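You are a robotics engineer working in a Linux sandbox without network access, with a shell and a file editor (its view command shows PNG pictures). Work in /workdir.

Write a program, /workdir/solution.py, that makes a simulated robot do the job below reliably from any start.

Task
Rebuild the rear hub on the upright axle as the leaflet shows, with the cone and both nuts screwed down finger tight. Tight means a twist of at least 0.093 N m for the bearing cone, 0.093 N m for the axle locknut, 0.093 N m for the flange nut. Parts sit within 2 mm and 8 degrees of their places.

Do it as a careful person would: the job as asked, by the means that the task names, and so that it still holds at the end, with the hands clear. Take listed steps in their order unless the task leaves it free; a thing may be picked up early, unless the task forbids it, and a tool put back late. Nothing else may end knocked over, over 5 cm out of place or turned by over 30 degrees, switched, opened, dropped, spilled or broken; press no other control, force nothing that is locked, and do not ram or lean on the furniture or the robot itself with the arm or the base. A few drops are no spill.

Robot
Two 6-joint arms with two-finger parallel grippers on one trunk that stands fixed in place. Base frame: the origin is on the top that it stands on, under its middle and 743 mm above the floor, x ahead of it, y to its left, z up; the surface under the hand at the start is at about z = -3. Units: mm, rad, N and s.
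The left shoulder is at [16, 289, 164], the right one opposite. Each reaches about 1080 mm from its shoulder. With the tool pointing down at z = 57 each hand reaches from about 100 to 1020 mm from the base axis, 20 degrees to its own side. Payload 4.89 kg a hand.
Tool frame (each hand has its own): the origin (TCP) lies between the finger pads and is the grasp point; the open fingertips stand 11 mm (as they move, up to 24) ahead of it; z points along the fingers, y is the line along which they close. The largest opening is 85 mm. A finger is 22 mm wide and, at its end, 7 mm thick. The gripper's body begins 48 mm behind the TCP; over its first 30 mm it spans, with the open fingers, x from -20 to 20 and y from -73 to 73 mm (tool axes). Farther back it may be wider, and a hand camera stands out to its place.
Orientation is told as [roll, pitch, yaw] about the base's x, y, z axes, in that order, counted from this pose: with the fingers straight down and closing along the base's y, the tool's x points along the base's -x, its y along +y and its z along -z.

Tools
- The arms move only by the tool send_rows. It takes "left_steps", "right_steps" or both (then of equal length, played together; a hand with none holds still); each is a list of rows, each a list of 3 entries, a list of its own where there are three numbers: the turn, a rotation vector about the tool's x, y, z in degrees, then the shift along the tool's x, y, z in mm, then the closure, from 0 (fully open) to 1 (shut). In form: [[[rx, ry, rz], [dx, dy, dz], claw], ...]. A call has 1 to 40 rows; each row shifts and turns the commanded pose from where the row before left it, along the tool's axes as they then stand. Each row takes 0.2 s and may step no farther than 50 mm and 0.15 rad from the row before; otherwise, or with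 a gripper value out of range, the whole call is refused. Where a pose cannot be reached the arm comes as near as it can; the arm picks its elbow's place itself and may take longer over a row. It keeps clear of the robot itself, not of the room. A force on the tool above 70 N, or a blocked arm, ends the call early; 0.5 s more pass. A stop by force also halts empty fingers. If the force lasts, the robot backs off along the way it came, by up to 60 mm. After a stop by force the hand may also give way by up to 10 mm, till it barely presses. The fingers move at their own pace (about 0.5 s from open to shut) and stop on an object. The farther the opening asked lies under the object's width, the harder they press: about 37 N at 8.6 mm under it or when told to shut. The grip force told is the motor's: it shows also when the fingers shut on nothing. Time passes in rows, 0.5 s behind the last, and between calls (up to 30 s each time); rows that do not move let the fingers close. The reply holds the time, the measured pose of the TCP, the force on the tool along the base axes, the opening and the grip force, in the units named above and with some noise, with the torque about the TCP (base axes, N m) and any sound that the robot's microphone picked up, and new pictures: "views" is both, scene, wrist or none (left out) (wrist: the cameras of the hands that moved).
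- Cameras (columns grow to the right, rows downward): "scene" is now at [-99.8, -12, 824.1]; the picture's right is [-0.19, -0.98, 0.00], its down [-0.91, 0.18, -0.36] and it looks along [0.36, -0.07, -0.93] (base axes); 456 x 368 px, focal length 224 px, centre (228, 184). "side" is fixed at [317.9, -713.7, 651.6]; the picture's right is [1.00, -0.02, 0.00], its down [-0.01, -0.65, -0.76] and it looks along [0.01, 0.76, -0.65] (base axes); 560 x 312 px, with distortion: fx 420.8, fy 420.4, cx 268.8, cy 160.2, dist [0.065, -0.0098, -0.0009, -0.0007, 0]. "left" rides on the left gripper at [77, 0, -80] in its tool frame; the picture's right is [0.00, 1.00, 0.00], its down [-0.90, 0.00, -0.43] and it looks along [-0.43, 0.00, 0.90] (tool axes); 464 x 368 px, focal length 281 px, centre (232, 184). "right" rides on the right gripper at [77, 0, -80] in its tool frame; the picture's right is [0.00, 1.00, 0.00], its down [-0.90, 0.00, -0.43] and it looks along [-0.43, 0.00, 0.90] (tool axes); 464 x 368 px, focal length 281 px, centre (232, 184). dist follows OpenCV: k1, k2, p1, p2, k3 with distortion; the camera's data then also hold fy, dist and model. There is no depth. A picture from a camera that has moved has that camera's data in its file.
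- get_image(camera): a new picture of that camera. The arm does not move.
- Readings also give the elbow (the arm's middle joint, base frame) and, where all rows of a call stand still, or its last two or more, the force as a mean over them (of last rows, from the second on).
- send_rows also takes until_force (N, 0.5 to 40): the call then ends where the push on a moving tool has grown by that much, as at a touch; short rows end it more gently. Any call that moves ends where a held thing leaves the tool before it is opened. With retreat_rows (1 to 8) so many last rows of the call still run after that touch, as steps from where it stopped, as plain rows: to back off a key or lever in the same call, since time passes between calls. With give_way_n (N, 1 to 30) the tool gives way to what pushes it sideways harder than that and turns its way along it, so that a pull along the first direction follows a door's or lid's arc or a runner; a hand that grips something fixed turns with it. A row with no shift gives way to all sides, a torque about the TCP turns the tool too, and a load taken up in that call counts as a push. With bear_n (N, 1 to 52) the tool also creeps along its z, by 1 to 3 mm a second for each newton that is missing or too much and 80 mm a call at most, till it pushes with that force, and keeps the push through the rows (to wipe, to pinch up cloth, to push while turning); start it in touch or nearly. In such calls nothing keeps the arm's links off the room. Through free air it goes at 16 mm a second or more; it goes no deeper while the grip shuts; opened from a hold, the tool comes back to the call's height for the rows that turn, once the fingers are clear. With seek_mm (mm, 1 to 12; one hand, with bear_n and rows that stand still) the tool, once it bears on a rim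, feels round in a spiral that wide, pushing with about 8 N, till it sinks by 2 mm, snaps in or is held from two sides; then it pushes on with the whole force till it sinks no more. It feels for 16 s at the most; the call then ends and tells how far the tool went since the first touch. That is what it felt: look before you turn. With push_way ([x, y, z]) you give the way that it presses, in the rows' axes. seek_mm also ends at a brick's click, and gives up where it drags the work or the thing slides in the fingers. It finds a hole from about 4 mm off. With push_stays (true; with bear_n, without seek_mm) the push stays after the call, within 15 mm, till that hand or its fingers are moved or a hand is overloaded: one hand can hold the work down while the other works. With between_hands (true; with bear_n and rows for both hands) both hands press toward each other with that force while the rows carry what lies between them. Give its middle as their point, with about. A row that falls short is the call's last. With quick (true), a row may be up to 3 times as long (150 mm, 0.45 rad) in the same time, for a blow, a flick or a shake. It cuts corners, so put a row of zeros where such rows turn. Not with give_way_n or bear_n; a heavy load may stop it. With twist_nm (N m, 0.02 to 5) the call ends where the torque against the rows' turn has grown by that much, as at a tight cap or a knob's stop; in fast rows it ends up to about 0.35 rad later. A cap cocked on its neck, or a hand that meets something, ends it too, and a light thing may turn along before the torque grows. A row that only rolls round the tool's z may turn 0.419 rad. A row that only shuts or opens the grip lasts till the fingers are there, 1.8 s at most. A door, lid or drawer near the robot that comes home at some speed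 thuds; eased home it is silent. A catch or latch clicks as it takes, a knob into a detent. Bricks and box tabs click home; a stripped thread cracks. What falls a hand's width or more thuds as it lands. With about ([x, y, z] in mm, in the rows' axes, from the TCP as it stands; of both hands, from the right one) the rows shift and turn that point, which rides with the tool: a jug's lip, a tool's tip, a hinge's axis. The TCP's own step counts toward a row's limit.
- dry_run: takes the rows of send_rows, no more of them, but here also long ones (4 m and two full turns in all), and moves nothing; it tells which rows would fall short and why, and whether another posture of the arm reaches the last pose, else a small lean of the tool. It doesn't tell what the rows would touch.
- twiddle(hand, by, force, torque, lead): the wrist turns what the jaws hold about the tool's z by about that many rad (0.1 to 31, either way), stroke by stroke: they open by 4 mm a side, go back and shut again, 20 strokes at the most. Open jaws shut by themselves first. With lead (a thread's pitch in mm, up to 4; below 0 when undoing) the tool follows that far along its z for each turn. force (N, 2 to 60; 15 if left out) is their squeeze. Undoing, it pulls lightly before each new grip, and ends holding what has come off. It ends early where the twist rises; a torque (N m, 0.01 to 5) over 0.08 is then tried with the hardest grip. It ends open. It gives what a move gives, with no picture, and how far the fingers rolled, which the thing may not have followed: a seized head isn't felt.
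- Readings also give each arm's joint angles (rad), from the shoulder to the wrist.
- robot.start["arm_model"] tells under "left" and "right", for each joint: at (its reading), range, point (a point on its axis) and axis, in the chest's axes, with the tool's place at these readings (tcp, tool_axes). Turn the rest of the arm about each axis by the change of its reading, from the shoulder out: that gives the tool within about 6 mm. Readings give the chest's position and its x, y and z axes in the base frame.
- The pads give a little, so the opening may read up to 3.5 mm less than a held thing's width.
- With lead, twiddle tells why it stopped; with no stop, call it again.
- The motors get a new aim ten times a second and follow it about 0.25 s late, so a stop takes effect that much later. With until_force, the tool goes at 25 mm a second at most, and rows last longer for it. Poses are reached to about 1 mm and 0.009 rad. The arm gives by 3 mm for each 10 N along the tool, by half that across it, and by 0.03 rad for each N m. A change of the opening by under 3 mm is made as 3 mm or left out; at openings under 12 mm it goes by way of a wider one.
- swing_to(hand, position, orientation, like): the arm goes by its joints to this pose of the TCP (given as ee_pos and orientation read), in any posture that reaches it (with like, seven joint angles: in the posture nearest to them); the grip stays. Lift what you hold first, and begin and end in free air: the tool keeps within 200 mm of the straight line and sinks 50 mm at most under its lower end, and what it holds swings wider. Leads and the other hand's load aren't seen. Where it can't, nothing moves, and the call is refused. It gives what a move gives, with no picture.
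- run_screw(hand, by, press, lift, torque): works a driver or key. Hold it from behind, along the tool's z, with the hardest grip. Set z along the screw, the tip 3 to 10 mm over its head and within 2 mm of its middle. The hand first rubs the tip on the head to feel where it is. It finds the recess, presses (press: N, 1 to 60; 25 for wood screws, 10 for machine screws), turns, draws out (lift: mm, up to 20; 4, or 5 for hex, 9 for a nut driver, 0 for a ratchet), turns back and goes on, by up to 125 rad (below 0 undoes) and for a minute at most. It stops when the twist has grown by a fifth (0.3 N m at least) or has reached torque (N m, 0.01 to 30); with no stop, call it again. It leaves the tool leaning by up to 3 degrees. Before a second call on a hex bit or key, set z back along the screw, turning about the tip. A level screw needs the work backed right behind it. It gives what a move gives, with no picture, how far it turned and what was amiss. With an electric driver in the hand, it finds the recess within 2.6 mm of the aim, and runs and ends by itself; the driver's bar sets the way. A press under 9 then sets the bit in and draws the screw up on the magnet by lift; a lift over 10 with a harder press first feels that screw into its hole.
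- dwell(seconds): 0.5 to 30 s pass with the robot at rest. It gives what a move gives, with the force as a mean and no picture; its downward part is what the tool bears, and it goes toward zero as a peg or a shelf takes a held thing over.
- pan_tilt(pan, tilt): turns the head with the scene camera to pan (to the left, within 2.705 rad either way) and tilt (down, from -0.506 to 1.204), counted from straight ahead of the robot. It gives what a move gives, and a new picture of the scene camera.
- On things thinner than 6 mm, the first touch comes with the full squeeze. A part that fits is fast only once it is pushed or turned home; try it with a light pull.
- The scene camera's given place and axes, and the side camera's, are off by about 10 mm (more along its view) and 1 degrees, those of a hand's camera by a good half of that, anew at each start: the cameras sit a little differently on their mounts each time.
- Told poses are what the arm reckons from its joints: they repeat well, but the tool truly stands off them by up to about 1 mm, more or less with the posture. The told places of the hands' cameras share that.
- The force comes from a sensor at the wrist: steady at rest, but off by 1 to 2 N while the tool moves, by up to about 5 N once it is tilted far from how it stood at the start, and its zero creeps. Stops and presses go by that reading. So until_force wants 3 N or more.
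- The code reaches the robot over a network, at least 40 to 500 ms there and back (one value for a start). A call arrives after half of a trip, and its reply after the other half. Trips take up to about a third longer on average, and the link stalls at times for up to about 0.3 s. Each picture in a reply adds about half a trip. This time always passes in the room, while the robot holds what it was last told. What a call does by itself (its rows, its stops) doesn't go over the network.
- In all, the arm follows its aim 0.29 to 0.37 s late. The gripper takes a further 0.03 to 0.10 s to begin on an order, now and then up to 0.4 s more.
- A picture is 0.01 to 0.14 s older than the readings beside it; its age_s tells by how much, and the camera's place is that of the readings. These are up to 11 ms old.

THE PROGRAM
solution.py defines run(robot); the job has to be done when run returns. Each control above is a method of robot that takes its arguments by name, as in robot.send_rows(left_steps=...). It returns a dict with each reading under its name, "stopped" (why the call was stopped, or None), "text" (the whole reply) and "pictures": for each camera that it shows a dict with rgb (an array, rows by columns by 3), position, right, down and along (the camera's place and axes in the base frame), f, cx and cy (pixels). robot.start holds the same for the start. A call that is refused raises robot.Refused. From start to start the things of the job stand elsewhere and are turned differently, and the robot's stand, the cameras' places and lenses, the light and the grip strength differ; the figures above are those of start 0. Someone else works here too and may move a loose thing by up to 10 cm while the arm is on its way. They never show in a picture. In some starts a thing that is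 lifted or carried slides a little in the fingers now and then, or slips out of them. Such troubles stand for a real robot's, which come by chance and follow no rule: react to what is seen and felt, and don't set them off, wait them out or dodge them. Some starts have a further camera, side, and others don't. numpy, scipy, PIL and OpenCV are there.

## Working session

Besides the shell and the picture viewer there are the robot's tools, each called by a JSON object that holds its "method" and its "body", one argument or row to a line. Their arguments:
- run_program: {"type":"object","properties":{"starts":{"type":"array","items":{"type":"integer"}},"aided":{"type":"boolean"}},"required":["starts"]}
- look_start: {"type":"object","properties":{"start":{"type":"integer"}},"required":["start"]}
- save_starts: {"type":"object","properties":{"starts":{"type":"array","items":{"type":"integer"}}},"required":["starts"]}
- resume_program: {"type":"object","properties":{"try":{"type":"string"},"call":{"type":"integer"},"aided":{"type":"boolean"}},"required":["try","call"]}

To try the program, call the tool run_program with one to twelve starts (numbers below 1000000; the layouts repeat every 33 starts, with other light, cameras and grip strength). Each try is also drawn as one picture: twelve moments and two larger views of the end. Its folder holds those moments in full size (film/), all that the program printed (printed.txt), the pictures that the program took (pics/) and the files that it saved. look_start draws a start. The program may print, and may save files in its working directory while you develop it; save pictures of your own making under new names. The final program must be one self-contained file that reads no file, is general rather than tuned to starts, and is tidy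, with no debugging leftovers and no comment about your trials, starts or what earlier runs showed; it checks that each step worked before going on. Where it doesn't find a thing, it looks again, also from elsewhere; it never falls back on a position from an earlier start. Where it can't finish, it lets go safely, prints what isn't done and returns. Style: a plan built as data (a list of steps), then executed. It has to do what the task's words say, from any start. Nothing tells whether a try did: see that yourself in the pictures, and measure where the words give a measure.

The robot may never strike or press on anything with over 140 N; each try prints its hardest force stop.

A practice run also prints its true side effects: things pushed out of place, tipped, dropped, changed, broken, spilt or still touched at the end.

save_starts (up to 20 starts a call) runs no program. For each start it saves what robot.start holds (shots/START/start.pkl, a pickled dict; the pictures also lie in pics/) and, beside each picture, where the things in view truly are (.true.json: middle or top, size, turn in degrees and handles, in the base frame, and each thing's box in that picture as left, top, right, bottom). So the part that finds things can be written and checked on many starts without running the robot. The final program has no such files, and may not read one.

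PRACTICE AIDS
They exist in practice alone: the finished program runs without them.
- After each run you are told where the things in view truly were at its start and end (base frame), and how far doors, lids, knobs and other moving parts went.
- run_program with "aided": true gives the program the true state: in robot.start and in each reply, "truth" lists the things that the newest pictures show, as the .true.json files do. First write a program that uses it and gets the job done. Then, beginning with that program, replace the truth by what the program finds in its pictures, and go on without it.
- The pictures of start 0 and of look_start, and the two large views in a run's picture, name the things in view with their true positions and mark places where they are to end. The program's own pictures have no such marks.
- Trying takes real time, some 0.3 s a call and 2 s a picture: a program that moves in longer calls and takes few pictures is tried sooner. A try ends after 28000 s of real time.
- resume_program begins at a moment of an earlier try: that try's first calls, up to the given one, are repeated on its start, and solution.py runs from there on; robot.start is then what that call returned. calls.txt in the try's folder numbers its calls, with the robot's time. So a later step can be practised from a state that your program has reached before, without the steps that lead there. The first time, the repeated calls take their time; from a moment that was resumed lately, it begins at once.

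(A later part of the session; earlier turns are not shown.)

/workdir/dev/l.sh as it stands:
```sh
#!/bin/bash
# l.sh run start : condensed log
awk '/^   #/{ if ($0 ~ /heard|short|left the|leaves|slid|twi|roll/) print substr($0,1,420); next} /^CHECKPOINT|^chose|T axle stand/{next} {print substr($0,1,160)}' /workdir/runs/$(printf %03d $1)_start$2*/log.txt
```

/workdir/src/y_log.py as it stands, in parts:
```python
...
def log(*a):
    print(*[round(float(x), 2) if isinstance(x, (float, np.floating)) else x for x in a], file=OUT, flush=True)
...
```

{"method": "run_program", "body": {
  "starts": [0,1,2,3,8,11,13,14,15,16,27,28],
  "aided": true
}}

```text
start 0: the program ran to its end; ended at 523 s after 196 calls; force stops 0; side effects: none; picture: runs/027_start0/film.png
truly, at the start (base frame, mm): hub shell middle [311.0, 278.0, 46.0], turned -88.0 degrees; freehub body middle [160.0, 234.0, 20.0], turned -156.0 degrees; wide shim middle [216.0, 284.0, 15.0], turned -88.0 degrees; ball cage middle [219.0, 212.0, 17.0], turned -88.0 degrees; dust seal middle [222.0, 146.0, 17.0], turned -88.0 degrees; ball cage middle [326.0, -140.0, 17.0], turned -93.0 degrees; dust seal middle [319.0, -276.0, 17.0], turned -93.0 degrees; axle spacer middle [266.0, -137.0, 18.0], turned -93.0 degrees; thin washer middle [263.0, -205.0, 15.0], turned -93.0 degrees; thin washer middle [259.0, -272.0, 15.0], turned -93.0 degrees; serrated washer middle [203.0, -201.0, 15.0], turned -93.0 degrees; bearing cone middle [153.0, -285.0, 6.0], turned 117.0 degrees; axle locknut middle [206.0, -134.0, 17.0], turned -93.0 degrees; flange nut middle [199.0, -269.0, 20.0], turned -93.0 degrees; hub leaflet middle [549.0, 45.0, 130.0], turned -94.0 degrees; club jersey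 middle [408.0, -478.0, 33.0], its own corners (two of the hem, then the upper outer ends) [[327.0, -477.0, -1.0], [402.0, -455.0, -1.0], [428.0, -576.0, -2.0], [344.0, -408.0, 0.0]], the middle of its top edge [502.0, -527.0, -1.0], 17% lying open
truly, at the end (base frame, mm): hub shell middle [273.0, 7.0, 85.0], turned -129.0 degrees; freehub body middle [160.0, 234.0, 20.0], turned -156.0 degrees; wide shim middle [216.0, 284.0, 15.0], turned -88.0 degrees; ball cage middle [273.0, 7.0, 51.0], turned -135.0 degrees; dust seal middle [273.0, 7.0, 42.0], turned -150.0 degrees; ball cage middle [326.0, -140.0, 17.0], turned -93.0 degrees; dust seal middle [319.0, -276.0, 17.0], turned -93.0 degrees; axle spacer middle [266.0, -137.0, 18.0], turned -93.0 degrees; thin washer middle [263.0, -205.0, 15.0], turned -93.0 degrees; thin washer middle [259.0, -272.0, 15.0], turned -93.0 degrees; serrated washer middle [203.0, -201.0, 15.0], turned -93.0 degrees; bearing cone middle [153.0, -285.0, 6.0], turned 117.0 degrees; axle locknut middle [206.0, -134.0, 17.0], turned -93.0 degrees; flange nut middle [199.0, -269.0, 20.0], turned -93.0 degrees; shell board middle [269.0, 217.0, 7.0], turned -88.0 degrees; red towel middle [255.0, 556.0, 13.0], its own corners [[295.0, 500.0, -2.0], [346.0, 578.0, -2.0], [164.0, 580.0, -2.0], [191.0, 421.0, -2.0]], 35% lying open
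wide shim: the right hand did not get to its place:
wide shim: the right hand did not get to its place:
wide shim: the right hand did not get to its place:
wide shim: the right hand did not get to its place:
wide shim: the right hand did not get to its place:
wide shim: the right hand did not get to its place:
wide shim: the right hand did not get to its place:
wide shim: the right hand did not get to its place:
GAVE UP the right hand did not get to its place: fell short

start 1: the program ran to its end; ended at 1587 s after 498 calls; force stops 0; side effects: none; picture: runs/027_start1/film.png
truly, at the start (base frame, mm): hub shell middle [335.0, 246.0, 40.0], turned -92.0 degrees; freehub body middle [123.0, 60.0, 9.0], turned 70.0 degrees; wide shim middle [241.0, 260.0, 9.0], turned -92.0 degrees; ball cage middle [238.0, 188.0, 12.0], turned -92.0 degrees; dust seal middle [235.0, 122.0, 11.0], turned -92.0 degrees; ball cage middle [329.0, -187.0, 12.0], turned -109.0 degrees; dust seal middle [285.0, -316.0, 11.0], turned -109.0 degrees; axle spacer middle [272.0, -168.0, 12.0], turned -109.0 degrees; thin washer middle [250.0, -232.0, 9.0], turned -109.0 degrees; thin washer middle [229.0, -297.0, 9.0], turned -109.0 degrees; serrated washer middle [194.0, -213.0, 10.0], turned -109.0 degrees; bearing cone middle [359.0, -45.0, 0.0], turned -171.0 degrees; axle locknut middle [216.0, -149.0, 11.0], turned -109.0 degrees; flange nut middle [172.0, -277.0, 14.0], turned -109.0 degrees; hub leaflet middle [527.0, 7.0, 124.0], turned -102.0 degrees; club jersey middle [369.0, -516.0, 27.0], its own corners (two of the hem, then the upper outer ends) [[289.0, -508.0, -7.0], [365.0, -493.0, -7.0], [381.0, -615.0, -8.0], [311.0, -441.0, -6.0]], the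 middle of its top edge [459.0, -572.0, -7.0], 17% lying open
truly, at the end (base frame, mm): hub shell middle [275.0, -24.0, 79.0], turned -150.0 degrees; freehub body middle [275.0, -23.0, 128.0], turned 55.0 degrees; wide shim middle [275.0, -23.0, 110.0], turned -128.0 degrees; ball cage middle [275.0, -23.0, 45.0], turned -154.0 degrees; dust seal middle [276.0, -23.0, 36.0], turned -124.0 degrees; ball cage middle [275.0, -23.0, 141.0], turned -116.0 degrees; dust seal middle [275.0, -22.0, 149.0], turned -106.0 degrees; axle spacer middle [275.0, -23.0, 162.0], turned -106.0 degrees; thin washer middle [275.0, -23.0, 167.0], turned -107.0 degrees; thin washer middle [275.0, -23.0, 169.0], turned -108.0 degrees; serrated washer middle [275.0, -23.0, 177.0], turned -106.0 degrees; bearing cone middle [275.0, -23.0, 150.0], turned -40.0 degrees; axle locknut middle [275.0, -23.0, 172.0], turned -144.0 degrees; flange nut middle [275.0, -23.0, 183.0], turned -135.0 degrees; axle stand middle [275.0, -23.0, 92.0], turned -93.0 degrees; hub leaflet middle [527.0, 7.0, 124.0], turned -102.0 degrees
DONE

start 2: the program ran to its end; ended at 1238 s after 435 calls; force stops 0; side effects: none; picture: runs/027_start2/film.png
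truly, at the start (base frame, mm): hub shell middle [342.0, 228.0, 48.0], turned -84.0 degrees; freehub body middle [132.0, 104.0, 17.0], turned 60.0 degrees; wide shim middle [264.0, 229.0, 17.0], turned -95.0 degrees; ball cage middle [259.0, 157.0, 19.0], turned -95.0 degrees; dust seal middle [253.0, 91.0, 18.0], turned -95.0 degrees; ball cage middle [280.0, -189.0, 19.0], turned -96.0 degrees; dust seal middle [266.0, -324.0, 18.0], turned -96.0 degrees; axle spacer middle [220.0, -183.0, 20.0], turned -96.0 degrees; thin washer middle [213.0, -250.0, 16.0], turned -96.0 degrees; thin washer middle [207.0, -318.0, 16.0], turned -96.0 degrees; serrated washer middle [154.0, -245.0, 17.0], turned -96.0 degrees; bearing cone middle [375.0, -4.0, 7.0], turned -68.0 degrees; axle locknut middle [160.0, -177.0, 19.0], turned -96.0 degrees; flange nut middle [147.0, -312.0, 21.0], turned -96.0 degrees; hub leaflet middle [525.0, -71.0, 131.0], turned -105.0 degrees; club jersey middle [313.0, -548.0, 34.0], its own corners (two of the hem, then the upper outer ends) [[234.0, -532.0, 0.0], [312.0, -525.0, 0.0], [316.0, -648.0, 0.0], [263.0, -467.0, 2.0]], the middle of its top edge [398.0, -612.0, 0.0], 17% lying open
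truly, at the end (base frame, mm): hub shell middle [269.0, -50.0, 86.0], turned -132.0 degrees; freehub body middle [269.0, -50.0, 136.0], turned 52.0 degrees; wide shim middle [269.0, -50.0, 117.0], turned -113.0 degrees; ball cage middle [269.0, -50.0, 53.0], turned -133.0 degrees; dust seal middle [269.0, -49.0, 43.0], turned 163.0 degrees; ball cage middle [269.0, -50.0, 148.0], turned -101.0 degrees; dust seal middle [268.0, -49.0, 156.0], turned -90.0 degrees; axle spacer middle [268.0, -50.0, 170.0], turned -90.0 degrees; thin washer middle [207.0, -318.0, 16.0], turned -96.0 degrees; serrated washer middle [154.0, -245.0, 17.0], turned -96.0 degrees; bearing cone middle [269.0, -50.0, 157.0], turned -48.0 degrees; axle locknut middle [160.0, -177.0, 19.0], turned -96.0 degrees; flange nut middle [147.0, -312.0, 21.0], turned -96.0 degrees; nut board middle [213.0, -250.0, 9.0], turned -96.0 degrees; axle stand middle [269.0, -50.0, 99.0], turned -100.0 degrees; hub leaflet middle [525.0, -71.0, 131.0], turned -105.0 degrees
first thin washer: it has moved
first thin washer: it has moved
first thin washer: it has moved
first thin washer: it has moved
first thin washer: it has moved
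first thin washer: it has moved
first thin washer: it has moved
GAVE UP it has moved

start 3: the program ran to its end; ended at 1903 s after 601 calls; force stops 0; side effects: none; picture: runs/027_start3/film.png
truly, at the start (base frame, mm): hub shell middle [377.0, 215.0, 45.0], turned -98.0 degrees; freehub body middle [149.0, 105.0, 14.0], turned 13.0 degrees; wide shim middle [285.0, 239.0, 14.0], turned -98.0 degrees; ball cage middle [274.0, 168.0, 16.0], turned -98.0 degrees; dust seal middle [264.0, 102.0, 15.0], turned -98.0 degrees; ball cage middle [321.0, -186.0, 16.0], turned -104.0 degrees; dust seal middle [288.0, -318.0, 15.0], turned -104.0 degrees; axle spacer middle [262.0, -172.0, 17.0], turned -104.0 degrees; thin washer middle [246.0, -238.0, 13.0], turned -104.0 degrees; thin washer middle [230.0, -304.0, 13.0], turned -104.0 degrees; serrated washer middle [188.0, -224.0, 14.0], turned -104.0 degrees; bearing cone middle [89.0, -206.0, 4.0], turned 49.0 degrees; axle locknut middle [204.0, -157.0, 16.0], turned -104.0 degrees; flange nut middle [172.0, -290.0, 18.0], turned -104.0 degrees; hub leaflet middle [515.0, -101.0, 128.0], turned -100.0 degrees; shell board middle [324.0, 162.0, 6.0], turned -98.0 degrees
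truly, at the end (base frame, mm): hub shell middle [278.0, -32.0, 83.0], turned -149.0 degrees; freehub body middle [277.0, -32.0, 133.0], turned 13.0 degrees; wide shim middle [278.0, -32.0, 114.0], turned -51.0 degrees; ball cage middle [277.0, -32.0, 50.0], turned 159.0 degrees; dust seal middle [277.0, -31.0, 40.0], turned 180.0 degrees; ball cage middle [277.0, -32.0, 145.0], turned -113.0 degrees; dust seal middle [277.0, -32.0, 153.0], turned -107.0 degrees; axle spacer middle [277.0, -32.0, 167.0], turned -106.0 degrees; thin washer middle [277.0, -32.0, 171.0], turned -109.0 degrees; thin washer middle [277.0, -31.0, 173.0], turned -109.0 degrees; serrated washer middle [277.0, -32.0, 181.0], turned -107.0 degrees; bearing cone middle [277.0, -32.0, 154.0], turned 36.0 degrees; axle locknut middle [277.0, -32.0, 177.0], turned -142.0 degrees; flange nut middle [277.0, -32.0, 188.0], turned -137.0 degrees; axle stand middle [277.0, -32.0, 96.0], turned -101.0 degrees; hub leaflet middle [515.0, -101.0, 128.0], turned -100.0 degrees
lower ball cage: the fingers missed it
lower ball cage: the right hand cannot get there
DONE

start 8: the program ran to its end; ended at 1184 s after 795 calls; force stops 0; side effects: none; picture: runs/027_start8/film.png
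truly, at the start (base frame, mm): hub shell middle [341.0, 241.0, 45.0], turned -23.0 degrees; freehub body middle [129.0, 104.0, 14.0], turned 30.0 degrees; wide shim middle [260.0, 262.0, 14.0], turned -96.0 degrees; ball cage middle [253.0, 191.0, 16.0], turned -96.0 degrees; dust seal middle [246.0, 125.0, 16.0], turned -96.0 degrees; ball cage middle [303.0, -145.0, 16.0], turned -86.0 degrees; dust seal middle [312.0, -281.0, 16.0], turned -86.0 degrees; axle spacer middle [243.0, -149.0, 17.0], turned -86.0 degrees; thin washer middle [248.0, -217.0, 14.0], turned -86.0 degrees; thin washer middle [252.0, -285.0, 14.0], turned -86.0 degrees; serrated washer middle [188.0, -221.0, 14.0], turned -86.0 degrees; bearing cone middle [298.0, 90.0, 14.0], turned -65.0 degrees; axle locknut middle [183.0, -153.0, 16.0], turned -86.0 degrees; flange nut middle [193.0, -289.0, 19.0], turned -86.0 degrees; hub leaflet middle [515.0, -63.0, 129.0], turned -92.0 degrees; club jersey middle [343.0, -517.0, 32.0], its own corners (two of the hem, then the upper outer ends) [[264.0, -505.0, -2.0], [341.0, -494.0, -2.0], [350.0, -617.0, -3.0], [290.0, -439.0, -1.0]], the middle of its top edge [430.0, -578.0, -2.0], 17% lying open
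truly, at the end (base frame, mm): hub shell middle [259.0, -24.0, 83.0], turned -33.0 degrees; freehub body middle [259.0, -25.0, 133.0], turned 22.0 degrees; wide shim middle [259.0, -25.0, 114.0], turned -90.0 degrees; ball cage middle [259.0, -24.0, 50.0], turned -118.0 degrees; dust seal middle [259.0, -25.0, 41.0], turned -177.0 degrees; ball cage middle [259.0, -25.0, 146.0], turned -94.0 degrees; dust seal middle [298.0, -18.0, 17.0], turned -98.0 degrees; axle spacer middle [243.0, -149.0, 17.0], turned -86.0 degrees; thin washer middle [248.0, -217.0, 14.0], turned -86.0 degrees; thin washer middle [252.0, -285.0, 14.0], turned -86.0 degrees; serrated washer middle [188.0, -221.0, 14.0], turned -86.0 degrees; bearing cone middle [259.0, -24.0, 154.0], turned -7.0 degrees; axle locknut middle [183.0, -153.0, 16.0], turned -86.0 degrees; flange nut middle [193.0, -289.0, 19.0], turned -86.0 degrees; shell board middle [303.0, 188.0, 6.0], turned -96.0 degrees; red towel middle [336.0, 528.0, 12.0], its own corners [[367.0, 467.0, -3.0], [429.0, 537.0, -3.0], [248.0, 564.0, -3.0], [253.0, 403.0, -3.0]], 35% lying open
upper dust seal: the fingers missed it
upper dust seal: the right hand did not get to its place:
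upper dust seal: it has moved
upper dust seal: the right hand did not get to its place:
upper dust seal: it has moved
upper dust seal: the right hand did not get to its place:
upper dust seal: it has moved
GAVE UP it has moved

start 11: the program ran to its end; ended at 1624 s after 495 calls; force stops 0; side effects: none; picture: runs/027_start11/film.png
truly, at the start (base frame, mm): hub shell middle [344.0, 217.0, 43.0], turned -90.0 degrees; freehub body middle [402.0, 106.0, 17.0], turned 102.0 degrees; wide shim middle [249.0, 228.0, 12.0], turned -90.0 degrees; ball cage middle [248.0, 156.0, 14.0], turned -90.0 degrees; dust seal middle [248.0, 90.0, 13.0], turned -90.0 degrees; ball cage middle [354.0, -189.0, 14.0], turned -90.0 degrees; dust seal middle [353.0, -325.0, 13.0], turned -90.0 degrees; axle spacer middle [294.0, -189.0, 15.0], turned -90.0 degrees; thin washer middle [293.0, -257.0, 11.0], turned -90.0 degrees; thin washer middle [293.0, -325.0, 11.0], turned -90.0 degrees; serrated washer middle [233.0, -256.0, 12.0], turned -90.0 degrees; bearing cone middle [176.0, -313.0, 2.0], turned -115.0 degrees; axle locknut middle [234.0, -188.0, 14.0], turned -90.0 degrees; flange nut middle [233.0, -324.0, 16.0], turned -90.0 degrees; hub leaflet middle [571.0, -26.0, 126.0], turned -97.0 degrees; club jersey middle [400.0, -538.0, 29.0], its own corners (two of the hem, then the upper outer ends) [[319.0, -533.0, -5.0], [395.0, -515.0, -5.0], [415.0, -636.0, -5.0], [340.0, -464.0, -4.0]], the middle of its top edge [491.0, -591.0, -5.0], 17% lying open
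truly, at the end (base frame, mm): hub shell middle [290.0, -47.0, 81.0], turned -123.0 degrees; freehub body middle [290.0, -47.0, 131.0], turned 100.0 degrees; wide shim middle [291.0, -46.0, 112.0], turned -95.0 degrees; ball cage middle [290.0, -47.0, 48.0], turned -138.0 degrees; dust seal middle [291.0, -47.0, 38.0], turned -121.0 degrees; ball cage middle [290.0, -47.0, 143.0], turned -98.0 degrees; dust seal middle [290.0, -47.0, 151.0], turned -93.0 degrees; axle spacer middle [290.0, -47.0, 164.0], turned -97.0 degrees; thin washer middle [290.0, -47.0, 171.0], turned -98.0 degrees; serrated washer middle [290.0, -47.0, 179.0], turned -91.0 degrees; bearing cone middle [290.0, -47.0, 152.0], turned -37.0 degrees; axle locknut middle [290.0, -47.0, 175.0], turned -145.0 degrees; flange nut middle [290.0, -47.0, 186.0], turned -137.0 degrees; axle stand middle [290.0, -47.0, 94.0], turned -91.0 degrees; hub leaflet middle [571.0, -26.0, 126.0], turned -97.0 degrees; shell board middle [298.0, 157.0, 4.0], turned -91.0 degrees
DONE

start 13: the program ran to its end; ended at 1716 s after 654 calls; force stops 0; side effects: none; picture: runs/027_start13/film.png
truly, at the start (base frame, mm): hub shell middle [300.0, 345.0, 40.0], turned -122.0 degrees; freehub body middle [287.0, 229.0, 18.0], turned -48.0 degrees; wide shim middle [232.0, 377.0, 9.0], turned -100.0 degrees; ball cage middle [220.0, 306.0, 11.0], turned -100.0 degrees; dust seal middle [209.0, 241.0, 11.0], turned -100.0 degrees; ball cage middle [292.0, -38.0, 11.0], turned -83.0 degrees; dust seal middle [309.0, -173.0, 11.0], turned -83.0 degrees; axle spacer middle [232.0, -46.0, 12.0], turned -83.0 degrees; thin washer middle [241.0, -113.0, 9.0], turned -83.0 degrees; thin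 washer middle [250.0, -180.0, 9.0], turned -83.0 degrees; serrated washer middle [181.0, -121.0, 9.0], turned -83.0 degrees; bearing cone middle [99.0, -33.0, 0.0], turned 172.0 degrees; axle locknut middle [173.0, -53.0, 11.0], turned -83.0 degrees; flange nut middle [190.0, -188.0, 14.0], turned -83.0 degrees; hub leaflet middle [503.0, 47.0, 124.0], turned -93.0 degrees; nut board middle [241.0, -113.0, 1.0], turned -83.0 degrees
truly, at the end (base frame, mm): hub shell middle [256.0, 93.0, 78.0], turned -180.0 degrees; freehub body middle [256.0, 93.0, 128.0], turned -82.0 degrees; wide shim middle [256.0, 92.0, 109.0], turned 88.0 degrees; ball cage middle [256.0, 93.0, 45.0], turned -174.0 degrees; dust seal middle [256.0, 93.0, 36.0], turned -150.0 degrees; ball cage middle [256.0, 92.0, 140.0], turned -129.0 degrees; dust seal middle [255.0, 92.0, 148.0], turned -95.0 degrees; axle spacer middle [256.0, 92.0, 162.0], turned -96.0 degrees; thin washer middle [255.0, 92.0, 166.0], turned -99.0 degrees; thin washer middle [256.0, 92.0, 168.0], turned -100.0 degrees; serrated washer middle [256.0, 93.0, 176.0], turned -95.0 degrees; bearing cone middle [256.0, 93.0, 149.0], turned -101.0 degrees; axle locknut middle [256.0, 93.0, 172.0], turned -168.0 degrees; flange nut middle [256.0, 93.0, 183.0], turned -164.0 degrees; axle stand middle [256.0, 93.0, 92.0], turned -92.0 degrees; hub leaflet middle [503.0, 47.0, 124.0], turned -93.0 degrees
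bearing cone: it has moved
bearing cone: it has moved
bearing cone: the left hand cannot get there
DONE

start 14: the program ran to its end; ended at 1572 s after 504 calls; force stops 0; side effects: none; picture: runs/027_start14/film.png
truly, at the start (base frame, mm): hub shell middle [393.0, 317.0, 40.0], turned -93.0 degrees; freehub body middle [175.0, 134.0, 9.0], turned -47.0 degrees; wide shim middle [298.0, 332.0, 9.0], turned -93.0 degrees; ball cage middle [295.0, 260.0, 11.0], turned -93.0 degrees; dust seal middle [292.0, 194.0, 11.0], turned -93.0 degrees; ball cage middle [360.0, -88.0, 11.0], turned -99.0 degrees; dust seal middle [339.0, -223.0, 11.0], turned -99.0 degrees; axle spacer middle [301.0, -79.0, 12.0], turned -99.0 degrees; thin washer middle [291.0, -146.0, 9.0], turned -99.0 degrees; thin washer middle [280.0, -214.0, 9.0], turned -99.0 degrees; serrated washer middle [231.0, -137.0, 9.0], turned -99.0 degrees; bearing cone middle [448.0, 132.0, 0.0], turned -8.0 degrees; axle locknut middle [242.0, -70.0, 11.0], turned -99.0 degrees; flange nut middle [221.0, -204.0, 14.0], turned -99.0 degrees; hub leaflet middle [604.0, 67.0, 124.0], turned -101.0 degrees; nut board middle [291.0, -146.0, 1.0], turned -99.0 degrees
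truly, at the end (base frame, mm): hub shell middle [330.0, 49.0, 78.0], turned -154.0 degrees; freehub body middle [330.0, 50.0, 128.0], turned -49.0 degrees; wide shim middle [330.0, 50.0, 109.0], turned -98.0 degrees; ball cage middle [330.0, 50.0, 45.0], turned -138.0 degrees; dust seal middle [330.0, 50.0, 36.0], turned -134.0 degrees; ball cage middle [330.0, 50.0, 140.0], turned -117.0 degrees; dust seal middle [329.0, 49.0, 149.0], turned -109.0 degrees; axle spacer middle [330.0, 50.0, 162.0], turned -106.0 degrees; thin washer middle [330.0, 49.0, 167.0], turned -110.0 degrees; thin washer middle [330.0, 49.0, 168.0], turned -112.0 degrees; serrated washer middle [330.0, 50.0, 176.0], turned -106.0 degrees; bearing cone middle [330.0, 50.0, 149.0], turned -16.0 degrees; axle locknut middle [330.0, 50.0, 172.0], turned -145.0 degrees; flange nut middle [330.0, 50.0, 183.0], turned -139.0 degrees; axle stand middle [330.0, 50.0, 92.0], turned -93.0 degrees; hub leaflet middle [604.0, 67.0, 124.0], turned -101.0 degrees
DONE

start 15: the program ran to its end; ended at 1666 s after 497 calls; force stops 0; side effects: none; picture: runs/027_start15/film.png
truly, at the start (base frame, mm): hub shell middle [386.0, 279.0, 48.0], turned -91.0 degrees; freehub body middle [194.0, 263.0, 17.0], turned 61.0 degrees; wide shim middle [291.0, 291.0, 17.0], turned -91.0 degrees; ball cage middle [290.0, 219.0, 19.0], turned -91.0 degrees; dust seal middle [288.0, 153.0, 19.0], turned -91.0 degrees; ball cage middle [366.0, -136.0, 19.0], turned -91.0 degrees; dust seal middle [364.0, -272.0, 19.0], turned -91.0 degrees; axle spacer middle [306.0, -136.0, 20.0], turned -91.0 degrees; thin washer middle [305.0, -204.0, 17.0], turned -91.0 degrees; thin washer middle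 [304.0, -272.0, 17.0], turned -91.0 degrees; serrated washer middle [245.0, -203.0, 17.0], turned -91.0 degrees; bearing cone middle [224.0, -169.0, 17.0], turned 82.0 degrees; axle locknut middle [246.0, -135.0, 19.0], turned -91.0 degrees; flange nut middle [244.0, -271.0, 22.0], turned -91.0 degrees; hub leaflet middle [591.0, 30.0, 132.0], turned -80.0 degrees; shell board middle [340.0, 220.0, 9.0], turned -91.0 degrees
truly, at the end (base frame, mm): hub shell middle [330.0, 10.0, 86.0], turned -103.0 degrees; freehub body middle [330.0, 10.0, 136.0], turned 52.0 degrees; wide shim middle [329.0, 10.0, 117.0], turned -78.0 degrees; ball cage middle [330.0, 10.0, 53.0], turned -130.0 degrees; dust seal middle [330.0, 10.0, 44.0], turned -90.0 degrees; ball cage middle [330.0, 10.0, 148.0], turned -105.0 degrees; dust seal middle [330.0, 10.0, 157.0], turned -91.0 degrees; axle spacer middle [330.0, 10.0, 170.0], turned -96.0 degrees; thin washer middle [330.0, 10.0, 175.0], turned -93.0 degrees; thin washer middle [330.0, 10.0, 176.0], turned -95.0 degrees; serrated washer middle [331.0, 10.0, 184.0], turned -91.0 degrees; bearing cone middle [330.0, 10.0, 157.0], turned 87.0 degrees; axle locknut middle [330.0, 10.0, 180.0], turned -140.0 degrees; flange nut middle [330.0, 10.0, 191.0], turned -133.0 degrees; axle stand middle [330.0, 10.0, 100.0], turned -91.0 degrees; hub leaflet middle [591.0, 30.0, 132.0], turned -80.0 degrees
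DONE

start 16: the program ran to its end; ended at 1563 s after 516 calls; force stops 0; side effects: none; picture: runs/027_start16/film.png
truly, at the start (base frame, mm): hub shell middle [327.0, 290.0, 44.0], turned -91.0 degrees; freehub body middle [361.0, 115.0, 18.0], turned 84.0 degrees; wide shim middle [232.0, 301.0, 13.0], turned -91.0 degrees; ball cage middle [231.0, 229.0, 16.0], turned -91.0 degrees; dust seal middle [230.0, 163.0, 15.0], turned -91.0 degrees; ball cage middle [344.0, -116.0, 16.0], turned -81.0 degrees; dust seal middle [366.0, -251.0, 15.0], turned -81.0 degrees; axle spacer middle [285.0, -126.0, 16.0], turned -81.0 degrees; thin washer middle [296.0, -193.0, 13.0], turned -81.0 degrees; thin washer middle [307.0, -260.0, 13.0], turned -81.0 degrees; serrated washer middle [237.0, -203.0, 14.0], turned -81.0 degrees; bearing cone middle [443.0, -265.0, 4.0], turned 56.0 degrees; axle locknut middle [226.0, -136.0, 15.0], turned -81.0 degrees; flange nut middle [248.0, -270.0, 18.0], turned -81.0 degrees; hub leaflet middle [535.0, 21.0, 128.0], turned -95.0 degrees; club jersey middle [412.0, -477.0, 31.0], its own corners (two of the hem, then the upper outer ends) [[331.0, -475.0, -3.0], [406.0, -454.0, -3.0], [431.0, -574.0, -4.0], [349.0, -406.0, -2.0]], the middle of its top edge [506.0, -526.0, -3.0], 17% lying open
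truly, at the end (base frame, mm): hub shell middle [282.0, 10.0, 83.0], turned -108.0 degrees; freehub body middle [283.0, 10.0, 133.0], turned -178.0 degrees; ball cage middle [283.0, 9.0, 145.0], turned -81.0 degrees; dust seal middle [284.0, 9.0, 153.0], turned -77.0 degrees; axle spacer middle [283.0, 9.0, 166.0], turned -77.0 degrees; thin washer middle [283.0, 10.0, 171.0], turned -80.0 degrees; thin washer middle [283.0, 10.0, 173.0], turned -83.0 degrees; serrated washer middle [283.0, 9.0, 181.0], turned -76.0 degrees; bearing cone middle [283.0, 10.0, 154.0], turned 13.0 degrees; flange nut middle [283.0, 10.0, 187.0], turned -76.0 degrees; axle stand middle [283.0, 10.0, 96.0], turned -88.0 degrees; hub leaflet middle [535.0, 21.0, 128.0], turned -95.0 degrees; nut board middle [296.0, -193.0, 5.0], turned -81.0 degrees; shell board middle [281.0, 231.0, 5.0], turned -91.0 degrees
axle locknut: the left hand did not get to its place: 
DONE

start 27: the program ran to its end; ended at 1663 s after 524 calls; force stops 0; side effects: none; picture: runs/027_start27/film.png
truly, at the start (base frame, mm): hub shell middle [383.0, 208.0, 41.0], turned 69.0 degrees; freehub body middle [116.0, 88.0, 10.0], turned 51.0 degrees; wide shim middle [286.0, 225.0, 10.0], turned -103.0 degrees; ball cage middle [271.0, 155.0, 12.0], turned -103.0 degrees; dust seal middle [256.0, 91.0, 11.0], turned -103.0 degrees; ball cage middle [299.0, -206.0, 12.0], turned -108.0 degrees; dust seal middle [257.0, -336.0, 11.0], turned -108.0 degrees; axle spacer middle [242.0, -188.0, 13.0], turned -108.0 degrees; thin washer middle [221.0, -253.0, 10.0], turned -108.0 degrees; thin washer middle [200.0, -318.0, 10.0], turned -108.0 degrees; serrated washer middle [164.0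, -234.0, 10.0], turned -108.0 degrees; bearing cone middle [320.0, -312.0, 1.0], turned 59.0 degrees; axle locknut middle [185.0, -170.0, 12.0], turned -108.0 degrees; flange nut middle [143.0, -299.0, 14.0], turned -108.0 degrees; hub leaflet middle [483.0, -63.0, 124.0], turned -102.0 degrees; shell board middle [320.0, 146.0, 2.0], turned -103.0 degrees
truly, at the end (base frame, mm): hub shell middle [269.0, -57.0, 79.0], turned 40.0 degrees; freehub body middle [269.0, -57.0, 129.0], turned 53.0 degrees; wide shim middle [269.0, -57.0, 110.0], turned -107.0 degrees; ball cage middle [269.0, -58.0, 46.0], turned -138.0 degrees; dust seal middle [269.0, -57.0, 36.0], turned 165.0 degrees; ball cage middle [269.0, -58.0, 141.0], turned -108.0 degrees; dust seal middle [269.0, -58.0, 149.0], turned -106.0 degrees; axle spacer middle [269.0, -58.0, 163.0], turned -107.0 degrees; thin washer middle [268.0, -58.0, 168.0], turned -108.0 degrees; thin washer middle [268.0, -58.0, 169.0], turned -111.0 degrees; serrated washer middle [269.0, -58.0, 177.0], turned -106.0 degrees; bearing cone middle [269.0, -58.0, 150.0], turned 117.0 degrees; axle locknut middle [269.0, -58.0, 173.0], turned -143.0 degrees; flange nut middle [269.0, -58.0, 184.0], turned -17.0 degrees; axle stand middle [269.0, -58.0, 92.0], turned -103.0 degrees; hub leaflet middle [483.0, -63.0, 124.0], turned -102.0 degrees
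bearing cone: the left hand cannot get there
DONE

start 28: the program ran to its end; ended at 861 s after 272 calls; force stops 0; side effects: none; picture: runs/027_start28/film.png
truly, at the start (base frame, mm): hub shell middle [365.0, 212.0, 47.0], turned -102.0 degrees; freehub body middle [138.0, -82.0, 16.0], turned 58.0 degrees; wide shim middle [274.0, 241.0, 16.0], turned -102.0 degrees; ball cage middle [260.0, 171.0, 18.0], turned -102.0 degrees; dust seal middle [246.0, 106.0, 17.0], turned -102.0 degrees; ball cage middle [280.0, -190.0, 18.0], turned -96.0 degrees; dust seal middle [267.0, -326.0, 17.0], turned -96.0 degrees; axle spacer middle [220.0, -185.0, 19.0], turned -96.0 degrees; thin washer middle [214.0, -252.0, 15.0], turned -96.0 degrees; thin washer middle [207.0, -320.0, 15.0], turned -96.0 degrees; serrated washer middle [154.0, -247.0, 16.0], turned -96.0 degrees; bearing cone middle [132.0, -238.0, 15.0], turned 139.0 degrees; axle locknut middle [160.0, -179.0, 18.0], turned -96.0 degrees; flange nut middle [147.0, -314.0, 20.0], turned -96.0 degrees; hub leaflet middle [486.0, -50.0, 130.0], turned -100.0 degrees; club jersey middle [274.0, -545.0, 33.0], its own corners (two of the hem, then the upper outer ends) [[196.0, -524.0, -1.0], [274.0, -522.0, -1.0], [270.0, -645.0, -1.0], [230.0, -461.0, 1.0]], the middle of its top edge [354.0, -615.0, -1.0], 17% lying open
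truly, at the end (base frame, mm): hub shell middle [365.0, 212.0, 47.0], turned -102.0 degrees; freehub body middle [138.0, -82.0, 16.0], turned 58.0 degrees; wide shim middle [274.0, 241.0, 16.0], turned -102.0 degrees; ball cage middle [260.0, 171.0, 18.0], turned -102.0 degrees; dust seal middle [261.0, -42.0, 42.0], turned -90.0 degrees; ball cage middle [279.0, -199.0, 18.0], turned -93.0 degrees; dust seal middle [272.0, -335.0, 17.0], turned -93.0 degrees; axle spacer middle [220.0, -196.0, 19.0], turned -93.0 degrees; thin washer middle [215.0, -263.0, 15.0], turned -93.0 degrees; thin washer middle [211.0, -331.0, 15.0], turned -93.0 degrees; serrated washer middle [156.0, -261.0, 16.0], turned -93.0 degrees; bearing cone middle [133.0, -253.0, 15.0], turned 141.0 degrees; axle locknut middle [161.0, -193.0, 18.0], turned -132.0 degrees; flange nut middle [152.0, -329.0, 20.0], turned -93.0 degrees; nut board middle [216.0, -264.0, 8.0], turned -93.0 degrees; axle stand middle [262.0, -42.0, 98.0], turned -102.0 degrees
lower ball cage: the fingers missed it
lower ball cage: it has moved
lower ball cage: the left hand cannot get there
lower ball cage: the fingers missed it
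lower ball cage: the fingers missed it
lower ball cage: the fingers missed it
lower ball cage: the fingers missed it
lower ball cage: the left hand cannot get there
GAVE UP the left hand cannot get there
```

```bash
cd /workdir; cat > dev/s.sh <<'P'
#!/bin/bash
# s.sh run start "step" [n] [raw]: log of one step
f=$(ls /workdir/runs/$(printf %03d $1)_start$2/log.txt)
if [ -n "$5" ]; then awk -v s="===== $3" 'index($0,"=====")==1{f=(index($0,s)==1)} f' $f | cut -c1-190 | head -${4:-30}
else awk -v s="===== $3" 'index($0,"=====")==1{f=(index($0,s)==1)} f' $f | awk '/^   #/{ if ($0 ~ /heard|short|left the|leaves|slid|twi|roll|lean/) print substr($0,1,260); next} /^CHECKPOINT|^chose/{next} {print substr($0,1,150)}' | head -${4:-30}; fi
P
chmod +x dev/s.sh; sed -i 's/_start\$2\*/_start$2/' dev/l.sh; dev/s.sh 27 0 "wide" 14 raw; echo; dev/s.sh 27 2 "first thin" 8; dev/s.sh 27 3 "lower ball" 30;  dev/s.sh 27 28 "lower ball" 24
```

```text
===== wide shim
CHECKPOINT 3 105
   # 106 r 362.4 [262.6  -3.9 240.7] F [ 0.5 -0.1 -0.4] Tz 0.01 o 84.6 0.1
   # 107 r 367.1 [262.8  17.3 240.5] F [ 0.3 -0.2 -0.3] Tz 0.02 o 84.6 0.0
   # 108 r 372.0 [261.9  -4.6 240.4] F [ 0.4 -0.2 -0.3] Tz 0.02 o 84.6 0.1
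   # 109 dry True [215.63 284.41  66.11] 0.0
chose 0.0 0.0 0.5 0.5 0.5
   # 110 r 377.2 [215.1 284.7  66.4] F [ 0.3 -0.4 -0.1] Tz 0.02 o 84.6 0.2
   # 111 dry True [215.63 284.41  66.11] 80.0
chose 80.0 0.0 0.5 0.58 0.58
   # 112 r 382.1 [215.9 284.5  65.8] F [ 0.6 -0.3  0. ] Tz 0.0 o 84.6 0.1
peg [0.18 0.13 0.41] 0.67
   # 113 dry False [214.51 288.7   34.96] -72.68
   # 114 dry True [215.63 288.89  34.96] -87.68

===== first thin washer
peg [0.14 0.43 0.47] 0.59
still there [-0.39  0.11  0.  ] 0.59
grasped 17.3 19.2
inhand 103 kept [ 0.2 -0.   0. ] 0.48 moved [ 1.4  0.3 18.8] 52 0.41 TRUE off [ 0.  -0.3 -1.4] tilt 0 0
inhand 104 kept [ 0.3 -0.1  0. ] 0.51 moved [ 2.3 -0.1 -1.9] 0 0.64 TRUE off [ 0.   0.1 -0.4] tilt 0 0
blocked [0.39 0.02 0.19]
   # 331 l 959.3 [267.  -48.8 214.7] F [ 0.9 -1.7 -0.2] Tz 0.03 o 10.9 0.8 the left tool went since the first touch: [0.2, -1.6, -4.5] stopped in row 2 (left hand): the held thing left the tool; the commanded pose is now the measured one
===== lower ball cage
peg [-0.22  0.54  0.33] 0.42
recognised [274.17 167.69  15.64] 2.39 0.44 [] TRUE off [-0.2  0.3  0.4] tilt 0
guess [ 287.94 -319.43   10.42] 18.0 0.61 TRUE off [ 33.1 134.4   8.5] tilt 0
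recognised [ 288.39 -318.25   12.75] 0.94 0.43 [0.6577472465460136] TRUE off [ 32.6 132.3   3.3] tilt 0
guess [275.32 166.68  15.48] 0.0 0.5 TRUE off [-1.3  1.3  3.6] tilt 0
peg [-1.33  0.69  0.24] 0.43
recognised [274.3  167.42  15.46] 2.17 0.43 [] TRUE off [-0.3  0.6  0.5] tilt 0
guess [249.35 255.38   8.38] 90.0 0.48 TRUE off [ 21.6 -87.4   7.6] tilt 0
recognised [241.96 262.84   9.2 ] 116.61 0.38 [] TRUE off [ 32.  -94.8   6.8] tilt 0
still there [0.6  0.33 0.  ] 0.28
grasped 17.6 0.3
TROUBLE the fingers missed it
recognised [239.91 255.11   7.82] 61.45 0.36 [] TRUE off [ 35.1 -95.1   8.2] tilt 0
guess [ 289.26 -319.43   10.42] 18.0 0.6 TRUE off [ 30.8 133.4   8.5] tilt 0
recognised [ 288.32 -318.36   12.67] 4.78 0.45 [0.6477001639856732] TRUE off [ 32.7 132.4   3.3] tilt 0
guess [275.32 159.35  15.48] 0.0 0.52 TRUE off [-0.3  0.7  3.6] tilt 0
recognised [274.95 159.98  15.5 ] 2.74 0.44 [] TRUE off [0.  0.  0.5] tilt 0
guess [205.38 -74.7    8.38] 90.0 0.47 TRUE off [ 118.7 -111.3    7.6] tilt 0
recognised [205.72 -72.82  17.46] 88.51 0.39 [] TRUE off [ 115.3 -113.2   -1.5] tilt 0
none [inf inf inf inf inf inf inf inf inf inf]
TROUBLE the right hand cannot get there
recognised [207.13 -65.58  16.07] 87.37 0.33 [] TRUE off [ 113.9 -120.4   -0.1] tilt 0
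guess [275.32 160.03  15.48] 0.0 0.55 TRUE off [-0.3 -0.   3.6] tilt 0
recognised [274.84 160.14  16.13] 2.21 0.54 [] TRUE off [ 0.2 -0.1 -0.1] tilt 0
still there [-0.7  -1.03  0.  ] 0.5
grasped 25.6 37.6
inhand 78 kept [ 0.4 -0.2  0. ] 0.27 moved [-4.9  0.   7.3] -1 0.51 TRUE off [ 0.2 -0.1 -0.3] tilt 0 0
inhand 79 kept [-0.1  0.1 -0. ] 0.26 moved [-1.1 -0.   2.8] 1 0.57 TRUE off [ 0.2 -0.3 -0.6] tilt 0 0
entered [-0.14 -0.02 -5.14]
===== lower ball cage
peg [-0.19 -0.22  0.31] 0.43
recognised [259.42 171.34  19.49] 2.73 0.46 [] TRUE off [ 0.6 -0.3 -1.5] tilt 0
guess [ 270.85 -330.04    4.6 ] 18.0 0.61 TRUE off [  9.1 141.   16.3] tilt 0
recognised [ 266.11 -325.05   15.51] 15.43 0.42 [0.7012215861077126] TRUE off [ 13.9 135.    2.5] tilt 0
guess [ 129.35 -201.38   11.56] 90.0 0.56 TRUE off [153.8  11.4   6.4] tilt 0
recognised [ 131.03 -195.43   15.31] 81.69 0.37 [] TRUE off [149.    5.4   2.7] tilt 0
still there [0.55 0.29 0.  ] 0.38
grasped 17.3 0.0
TROUBLE the fingers missed it
recognised [ 132.49 -188.03   12.42] 96.0 0.34 [] TRUE off [147.5  -2.    5.6] tilt 0
guess [ 135.38 -159.3    11.56] 90.0 0.62 TRUE off [147.7 -30.7   6.4] tilt 0
recognised [ 128.8 -165.    13.8] 66.13 0.38 [] TRUE off [151.2 -25.    4.2] tilt 0
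still there [ 0.36 -0.29  0.  ] 0.12
TROUBLE it has moved
recognised [ 129.15 -159.      9.27] 79.97 0.42 [] TRUE off [150.8 -31.    8.7] tilt 0
none [inf inf inf inf inf inf inf inf inf inf]
TROUBLE the left hand cannot get there
recognised [ 127.2  -155.13   12.1 ] 64.39 0.33 [] TRUE off [152.8 -34.9   5.9] tilt 0
guess [ 269.53 -327.39    9.1 ] 18.0 0.61 TRUE off [  9.5 137.4  11.8] tilt 0
recognised [ 270.39 -326.09   14.38] 28.0 0.35 [0.6840207254823413] TRUE off [  9.6 136.1   3.6] tilt 0
guess [ 129.35 -201.38   11.56] 90.0 0.54 TRUE off [153.8  11.4   6.4] tilt 0
recognised [ 123.37 -199.43   11.54] 65.81 0.33 [] TRUE off [156.6   9.4   6.5] tilt 0
guess [ 308.62 -174.62   11.56] 90.0 0.5 TRUE off [-31.7 -15.4   6.4] tilt 0
```

```bash
cd /workdir && python3 - <<'P'
import re,glob,numpy as np
for d in sorted(glob.glob('runs/027_*')):
    step=None;seq=[]
    for l in open(d+'/log.txt'):
        if l.startswith('====='): step=l[6:-1]
        if l.startswith('grasped'): seq=[]
        m=re.match(r'inhand (\d+) .*TRUE off \[(.*)\] tilt (\d+) (\d+)',l)
        if m:
            off=np.array(m[2].split(),float); t=int(m[3])-int(m[4])
            if np.abs(off).max()>1.9 or abs(t)>3: print(d[9:],step,len(seq),m[1],off,t)
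            seq.append(off)
P
```

```text
start15 first thin washer 2 106 [-1.4  0.8  5.1] -1
start16 axle locknut 0 131 [-0.3 -0.1  0.2] 180
start16 axle locknut 1 132 [ 0.   0.4 -0.5] 180
start16 axle locknut 2 133 [ 0.   0.4 -0.6] 180
start2 first thin washer 2 105 [ -1.5   4.9 -14.5] 90
start27 bearing cone 0 85 [-0.3 -0.3 -0.7] 4
start27 bearing cone 1 86 [1.6 0.1 0.7] 4
start27 bearing cone 2 87 [1.3 0.2 0.3] 4
```

```bash
cd /workdir && dev/s.sh 27 0 "wide" 22 raw | tail -8 ; grep -m2 -o "row .*" <(awk '/===== wide/{f=1} f' runs/027_start0/log.txt) | cut -c1-400; echo; dev/s.sh 27 2 "first thin" 22 | tail -15; dev/s.sh 27 8 "upper dust" 24;  dev/s.sh 27 13 "bearing" 12; dev/s.sh 27 16 "axle lock" 22 | grep -v inhand
```

```text
chose -87.68 30.0 0.0 0.11 0.1
   # 115 r 387.7 [215.3 287.8  57.1] F [ 0.4  0.  -0.7] Tz -0.01 o 48.8 0.1 right hand out of reach, approached as far as the arm can: row 20 (row 20: the arm would meet the other arm; short
   # 116 r 389.0 [215.4 287.8  57.1] F [ 0.   0.  -0.7] Tz 0.0 o 48.8 0.0 right hand out of reach, approached as far as the arm can: row 2 (row 2: the arm would meet the other arm; short by 
TROUBLE the right hand did not get to its place: fell short
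   # 117 r 390.4 [215.4 287.8  57.1] F [ 0.1  0.1 -0.5] Tz -0.01 o 48.8 0.0
   # 118 r 391.7 [215.4 287.8  57.1] F [ 0.1  0.4 -0.5] Tz -0.01 o 48.8 0.0
   # 119 r 392.7 [215.4 287.8  57.1] F [ 0.2  0.3 -0.7] Tz -0.02 o 48.8 0.0 right hand out of reach, approached as far as the arm can: row 1 (row 1: the arm would meet the other arm; short b
   # 120 dry True [215.81 284.54  66.52] 0.0
row 20 (row 20: the arm would meet the other arm; short by 0.0 mm and 0.052 rad)
row 2 (row 2: the arm would meet the other arm; short by 0.0 mm and 0.052 rad)

   # 331 l 959.3 [267.  -48.8 214.7] F [ 0.9 -1.7 -0.2] Tz 0.03 o 10.9 0.8 the left tool went since the first touch: [0.2, -1.6, -4.5] stopped in row 2 (left hand): the held thing left the tool; the commanded pose is now the measured one
entered [ 0.28 -1.88 -5.01]
inhand 105 kept [-0.1 -0.2 -0. ] 0.13 moved [-6.5 -0.4  5.7] -32 0.41 TRUE off [ -1.5   4.9 -14.5] tilt 90 0
down [ 0.28 -2.08  4.29] [ 1.  -0.2  0.8]
felt -1.84 [ 0.8 -0.9 -0.2] 12.8
peg [ 0.63 -2.01 -0.2 ] 0.31
recognised [ 214.4  -251.13   18.79] 160.64 0.34 [] TRUE off [ -7.4 -66.9  -2.8] tilt 0
guess [ 133.15 -152.85    6.98] 90.0 0.76 TRUE off [  74.8 -165.2    9. ] tilt 0
recognised [ 131.01 -157.19    7.45] 100.31 0.52 [] TRUE off [  76.  -160.8    8.6] tilt 0
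still there [-0.73  0.12  0.  ] 0.23
TROUBLE it has moved
recognised [ 130.76 -164.      5.34] 79.74 0.51 [] TRUE off [  76.2 -154.    10.7] tilt 0
still there [ 0.46 -0.32  0.  ] 0.21
TROUBLE it has moved
recognised [ 131.25 -159.63    5.79] 79.48 0.5 [] TRUE off [  75.8 -158.4   10.2] tilt 0
===== upper dust seal
peg [-0.67 -0.64  0.61] 0.7
still there [-0.06  0.18  0.  ] 0.61
grasped 28.8 20.6
inhand 89 kept [ 0.   0.1 -0. ] 0.51 moved [-1.6  0.1  2. ] -5 0.53 TRUE off [-0.4  0.  -0. ] tilt 1 0
inhand 90 kept [0.1 0.  0. ] 0.48 moved [-1.8 -0.1  2.1] -6 0.53 TRUE off [ 0.  -0.6  0.2] tilt 1 0
entered [ 0.52  0.96 -4.97]
inhand 91 kept [0.2 0.  0. ] 0.49 moved [ 0.2 -0.1 -0.8] -5 0.58 TRUE off [ 0.1 -0.4 -0.1] tilt 1 0
down [0.6  0.46 4.73] [-0.5 -0.3 -0.9]
down [  3.99  -5.01 -12.57] [ 0.  -0.7  1.6]
felt -4.07 [-0.7 -0.2 -0.4] 22.4
peg [ 0.05  0.15 -0.36] 0.34
recognised [ 312.49 -278.41    8.75] 19.83 0.38 [] TRUE off [-14.5 260.4   8.3] tilt 0
guess [303.19  46.64  15.55] 90.0 0.47 TRUE off [ -5.2 -62.1   1.5] tilt 0
recognised [305.76  42.96  10.21] 103.67 0.32 [] TRUE off [ -7.8 -61.    6.8] tilt 0
guess [158.81 336.81  28.05] 90.0 0.43 TRUE off [  97.7 -361.8   13. ] tilt 0
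recognised [162.65 343.48  12.6 ] 85.91 0.41 [] TRUE off [  96.4 -368.5   28.4] tilt 0
still there [-0.25 -0.11  0.  ] 0.27
grasped 20.8 0.0
TROUBLE the fingers missed it
TROUBLE the right hand did not get to its place: stopped in row 17 (left hand): the arm was blocked (arm near the other arm); the commanded pose is no
recognised [154.78 343.64  15.62] 105.3 0.5 [] TRUE off [ 104.2 -368.6   25.4] tilt 0
still there [0.31 1.57 0.  ] 0.18
TROUBLE it has moved
===== bearing cone
recognised [ 99.09 -32.81  -0.13] 0.26 0.74 [] TRUE off [-0.1 -0.2  0.1] tilt 0
still there [0. 0. 0.] 0.0
TROUBLE it has moved
recognised [ 99.12 -32.93  -0.11] 0.7 0.71 [] TRUE off [-0.1 -0.1  0.1] tilt 0
still there [0. 0. 0.] 0.0
TROUBLE it has moved
recognised [ 99.19 -32.89  -0.08] 0.45 0.71 [] TRUE off [-0.2 -0.1  0.1] tilt 0
none [0.01 0.01 0.02 0.02 0.04 0.04 0.05 0.05 0.07 0.07]
TROUBLE the left hand cannot get there
recognised [ 98.98 -32.56  -0.17] 0.1 0.72 [] TRUE off [ 0.  -0.4  0.2] tilt 0
still there [ 0.03 -0.08  0.  ] 0.69
===== axle locknut
peg [-0.23 -0.08  0.14] 0.63
still there [ 0.36 -0.53  0.  ] 0.69
grasped 16.8 34.0
   # 360 l 975.0 [241.8 -92.4 245.3] F [-0.9 -0.1 -1.2] Tz 0.0 o 8.3 0.0 heard: thud stopped in row 10 (left hand): the held thing left the tool; the commanded pose is now the measured one
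TROUBLE the left hand did not get to its place: stopped in row 10 (left hand): the held thing left the tool; the commanded pose is now the measured on
felt -4.6 [-0.2  0.  -1.2] 12.5
peg [-0.59 -0.98 -0.15] 0.35
recognised [ 227.9  -137.12   12.17] 158.23 0.36 [] TRUE off [-56.9 244.1 -14.2] tilt 180
guess [171.21 107.21   0.9 ] 18.0 0.68 TRUE off [-0.2  0.7 -0. ] tilt 180
recognised [171.23 107.54  -1.16] 178.35 0.74 [] TRUE off [-0.2 -0.5 -0.8] tilt 180
still there [ 0.21 -0.11  0.  ] 0.68
grasped 16.8 33.3
entered [ 0.05  0.01 -4.99]
down [ 0.1  -0.09  6.41] [-0.4  0.4 -0.9]
felt 6.0 [-0.3  0.2 -0.5] 12.0
   # 414 l 1140.2 [283.1   9.5 203.2] F [-0.3 -0.1 -1.1] Tz 0.0 o 25.9 0.1 fingers rolled: 16.005 strokes: 6
felt 3.5 [-0.1 -0.3 -0.5] 12.0
```

```bash
cd /workdir && python3 - <<'P'
import re,glob,numpy as np,collections
D=collections.defaultdict(lambda:collections.defaultdict(list))
for d in sorted(glob.glob('runs/027_*')):
    step=None
    for l in open(d+'/log.txt'):
        if l.startswith('====='): step=l[6:-1]; first=set()
        k=l.split()[0]
        if k in('peg','still') and k not in first: D[step][k].append(float(l.split()[-1])); first.add(k)
        if k=='blocked': D[step][k].append(int(d[14:]))
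        if k=='seen': D[step]['change'].append(min(map(float,l.split('change [')[1].split(']')[0].split())))
        if k=='felt' and k not in first: D[step][k].append(float(l.split()[1])); first.add(k)
        if k=='twists': t=list(map(float,l.split('[')[1].split(']')[0].split())); D[step]['tw'].append(f'{len(t)}:{sorted(t)[-2]}')
for s,v in D.items():
    print(s,*[f'{k} {x}' if k in('blocked','tw') else f'{k} {min(x)}..{np.median(x):.2f}..{max(x)}' for k,x in v.items()])
P
```

```text
lower dust seal peg 0.62..0.64..0.67 still 0.68..0.71..0.75 change 1.76..2.24..2.73
lower ball cage peg 0.42..0.46..0.53 still 0.28..0.42..0.52 change 3.35..3.60..4.3
hub shell still 0.47..0.52..0.55 change 4.28..4.47..4.79
wide shim peg 0.62..0.73..0.78 still 0.62..0.67..0.75 change 5.05..5.47..6.75
freehub body still 0.51..0.70..0.72 felt -0.29..0.60..0.91
upper ball cage peg 0.46..0.55..0.59 still 0.46..0.53..0.57 change 1.7..2.10..2.85
bearing cone still 0.0..0.67..0.71 felt 4.35..4.85..5.48 tw ['22:0.16', '7:0.17', '22:0.15', '14:0.17', '22:0.13', '2:0.19', '22:0.16', '2:0.22', '9:0.18', '22:0.13']
upper dust seal peg 0.62..0.65..0.7 still 0.54..0.58..0.61 felt -4.07..-0.30..-0.05
axle spacer peg 0.57..0.64..0.72 still 0.67..0.69..0.74 blocked [1, 2] felt 0.15..0.47..0.84
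first thin washer peg 0.52..0.55..0.59 still 0.49..0.56..0.62 felt -1.84..-0.16..0.01 blocked [15, 2]
second thin washer peg 0.53..0.56..0.62 still 0.46..0.56..0.6 blocked [1] felt -0.4..-0.23..-0.05
axle locknut peg 0.63..0.68..0.72 still 0.59..0.63..0.69 felt -4.6..5.95..10.51 tw ['2:0.18', '3:0.19', '2:0.2', '3:0.22', '2:0.18', '2:0.2', '2:0.22', '2:0.18']
serrated washer peg 0.68..0.70..0.73 still 0.63..0.65..0.67 felt -0.21..0.01..0.17
flange nut peg 0.55..0.64..0.68 still 0.58..0.62..0.67 blocked [1, 14, 27] felt 5.74..5.96..6.11 tw ['2:0.19', '2:0.27', '3:0.18', '2:0.24', '2:0.19', '2:0.24', '2:0.29', '2:0.19']
```

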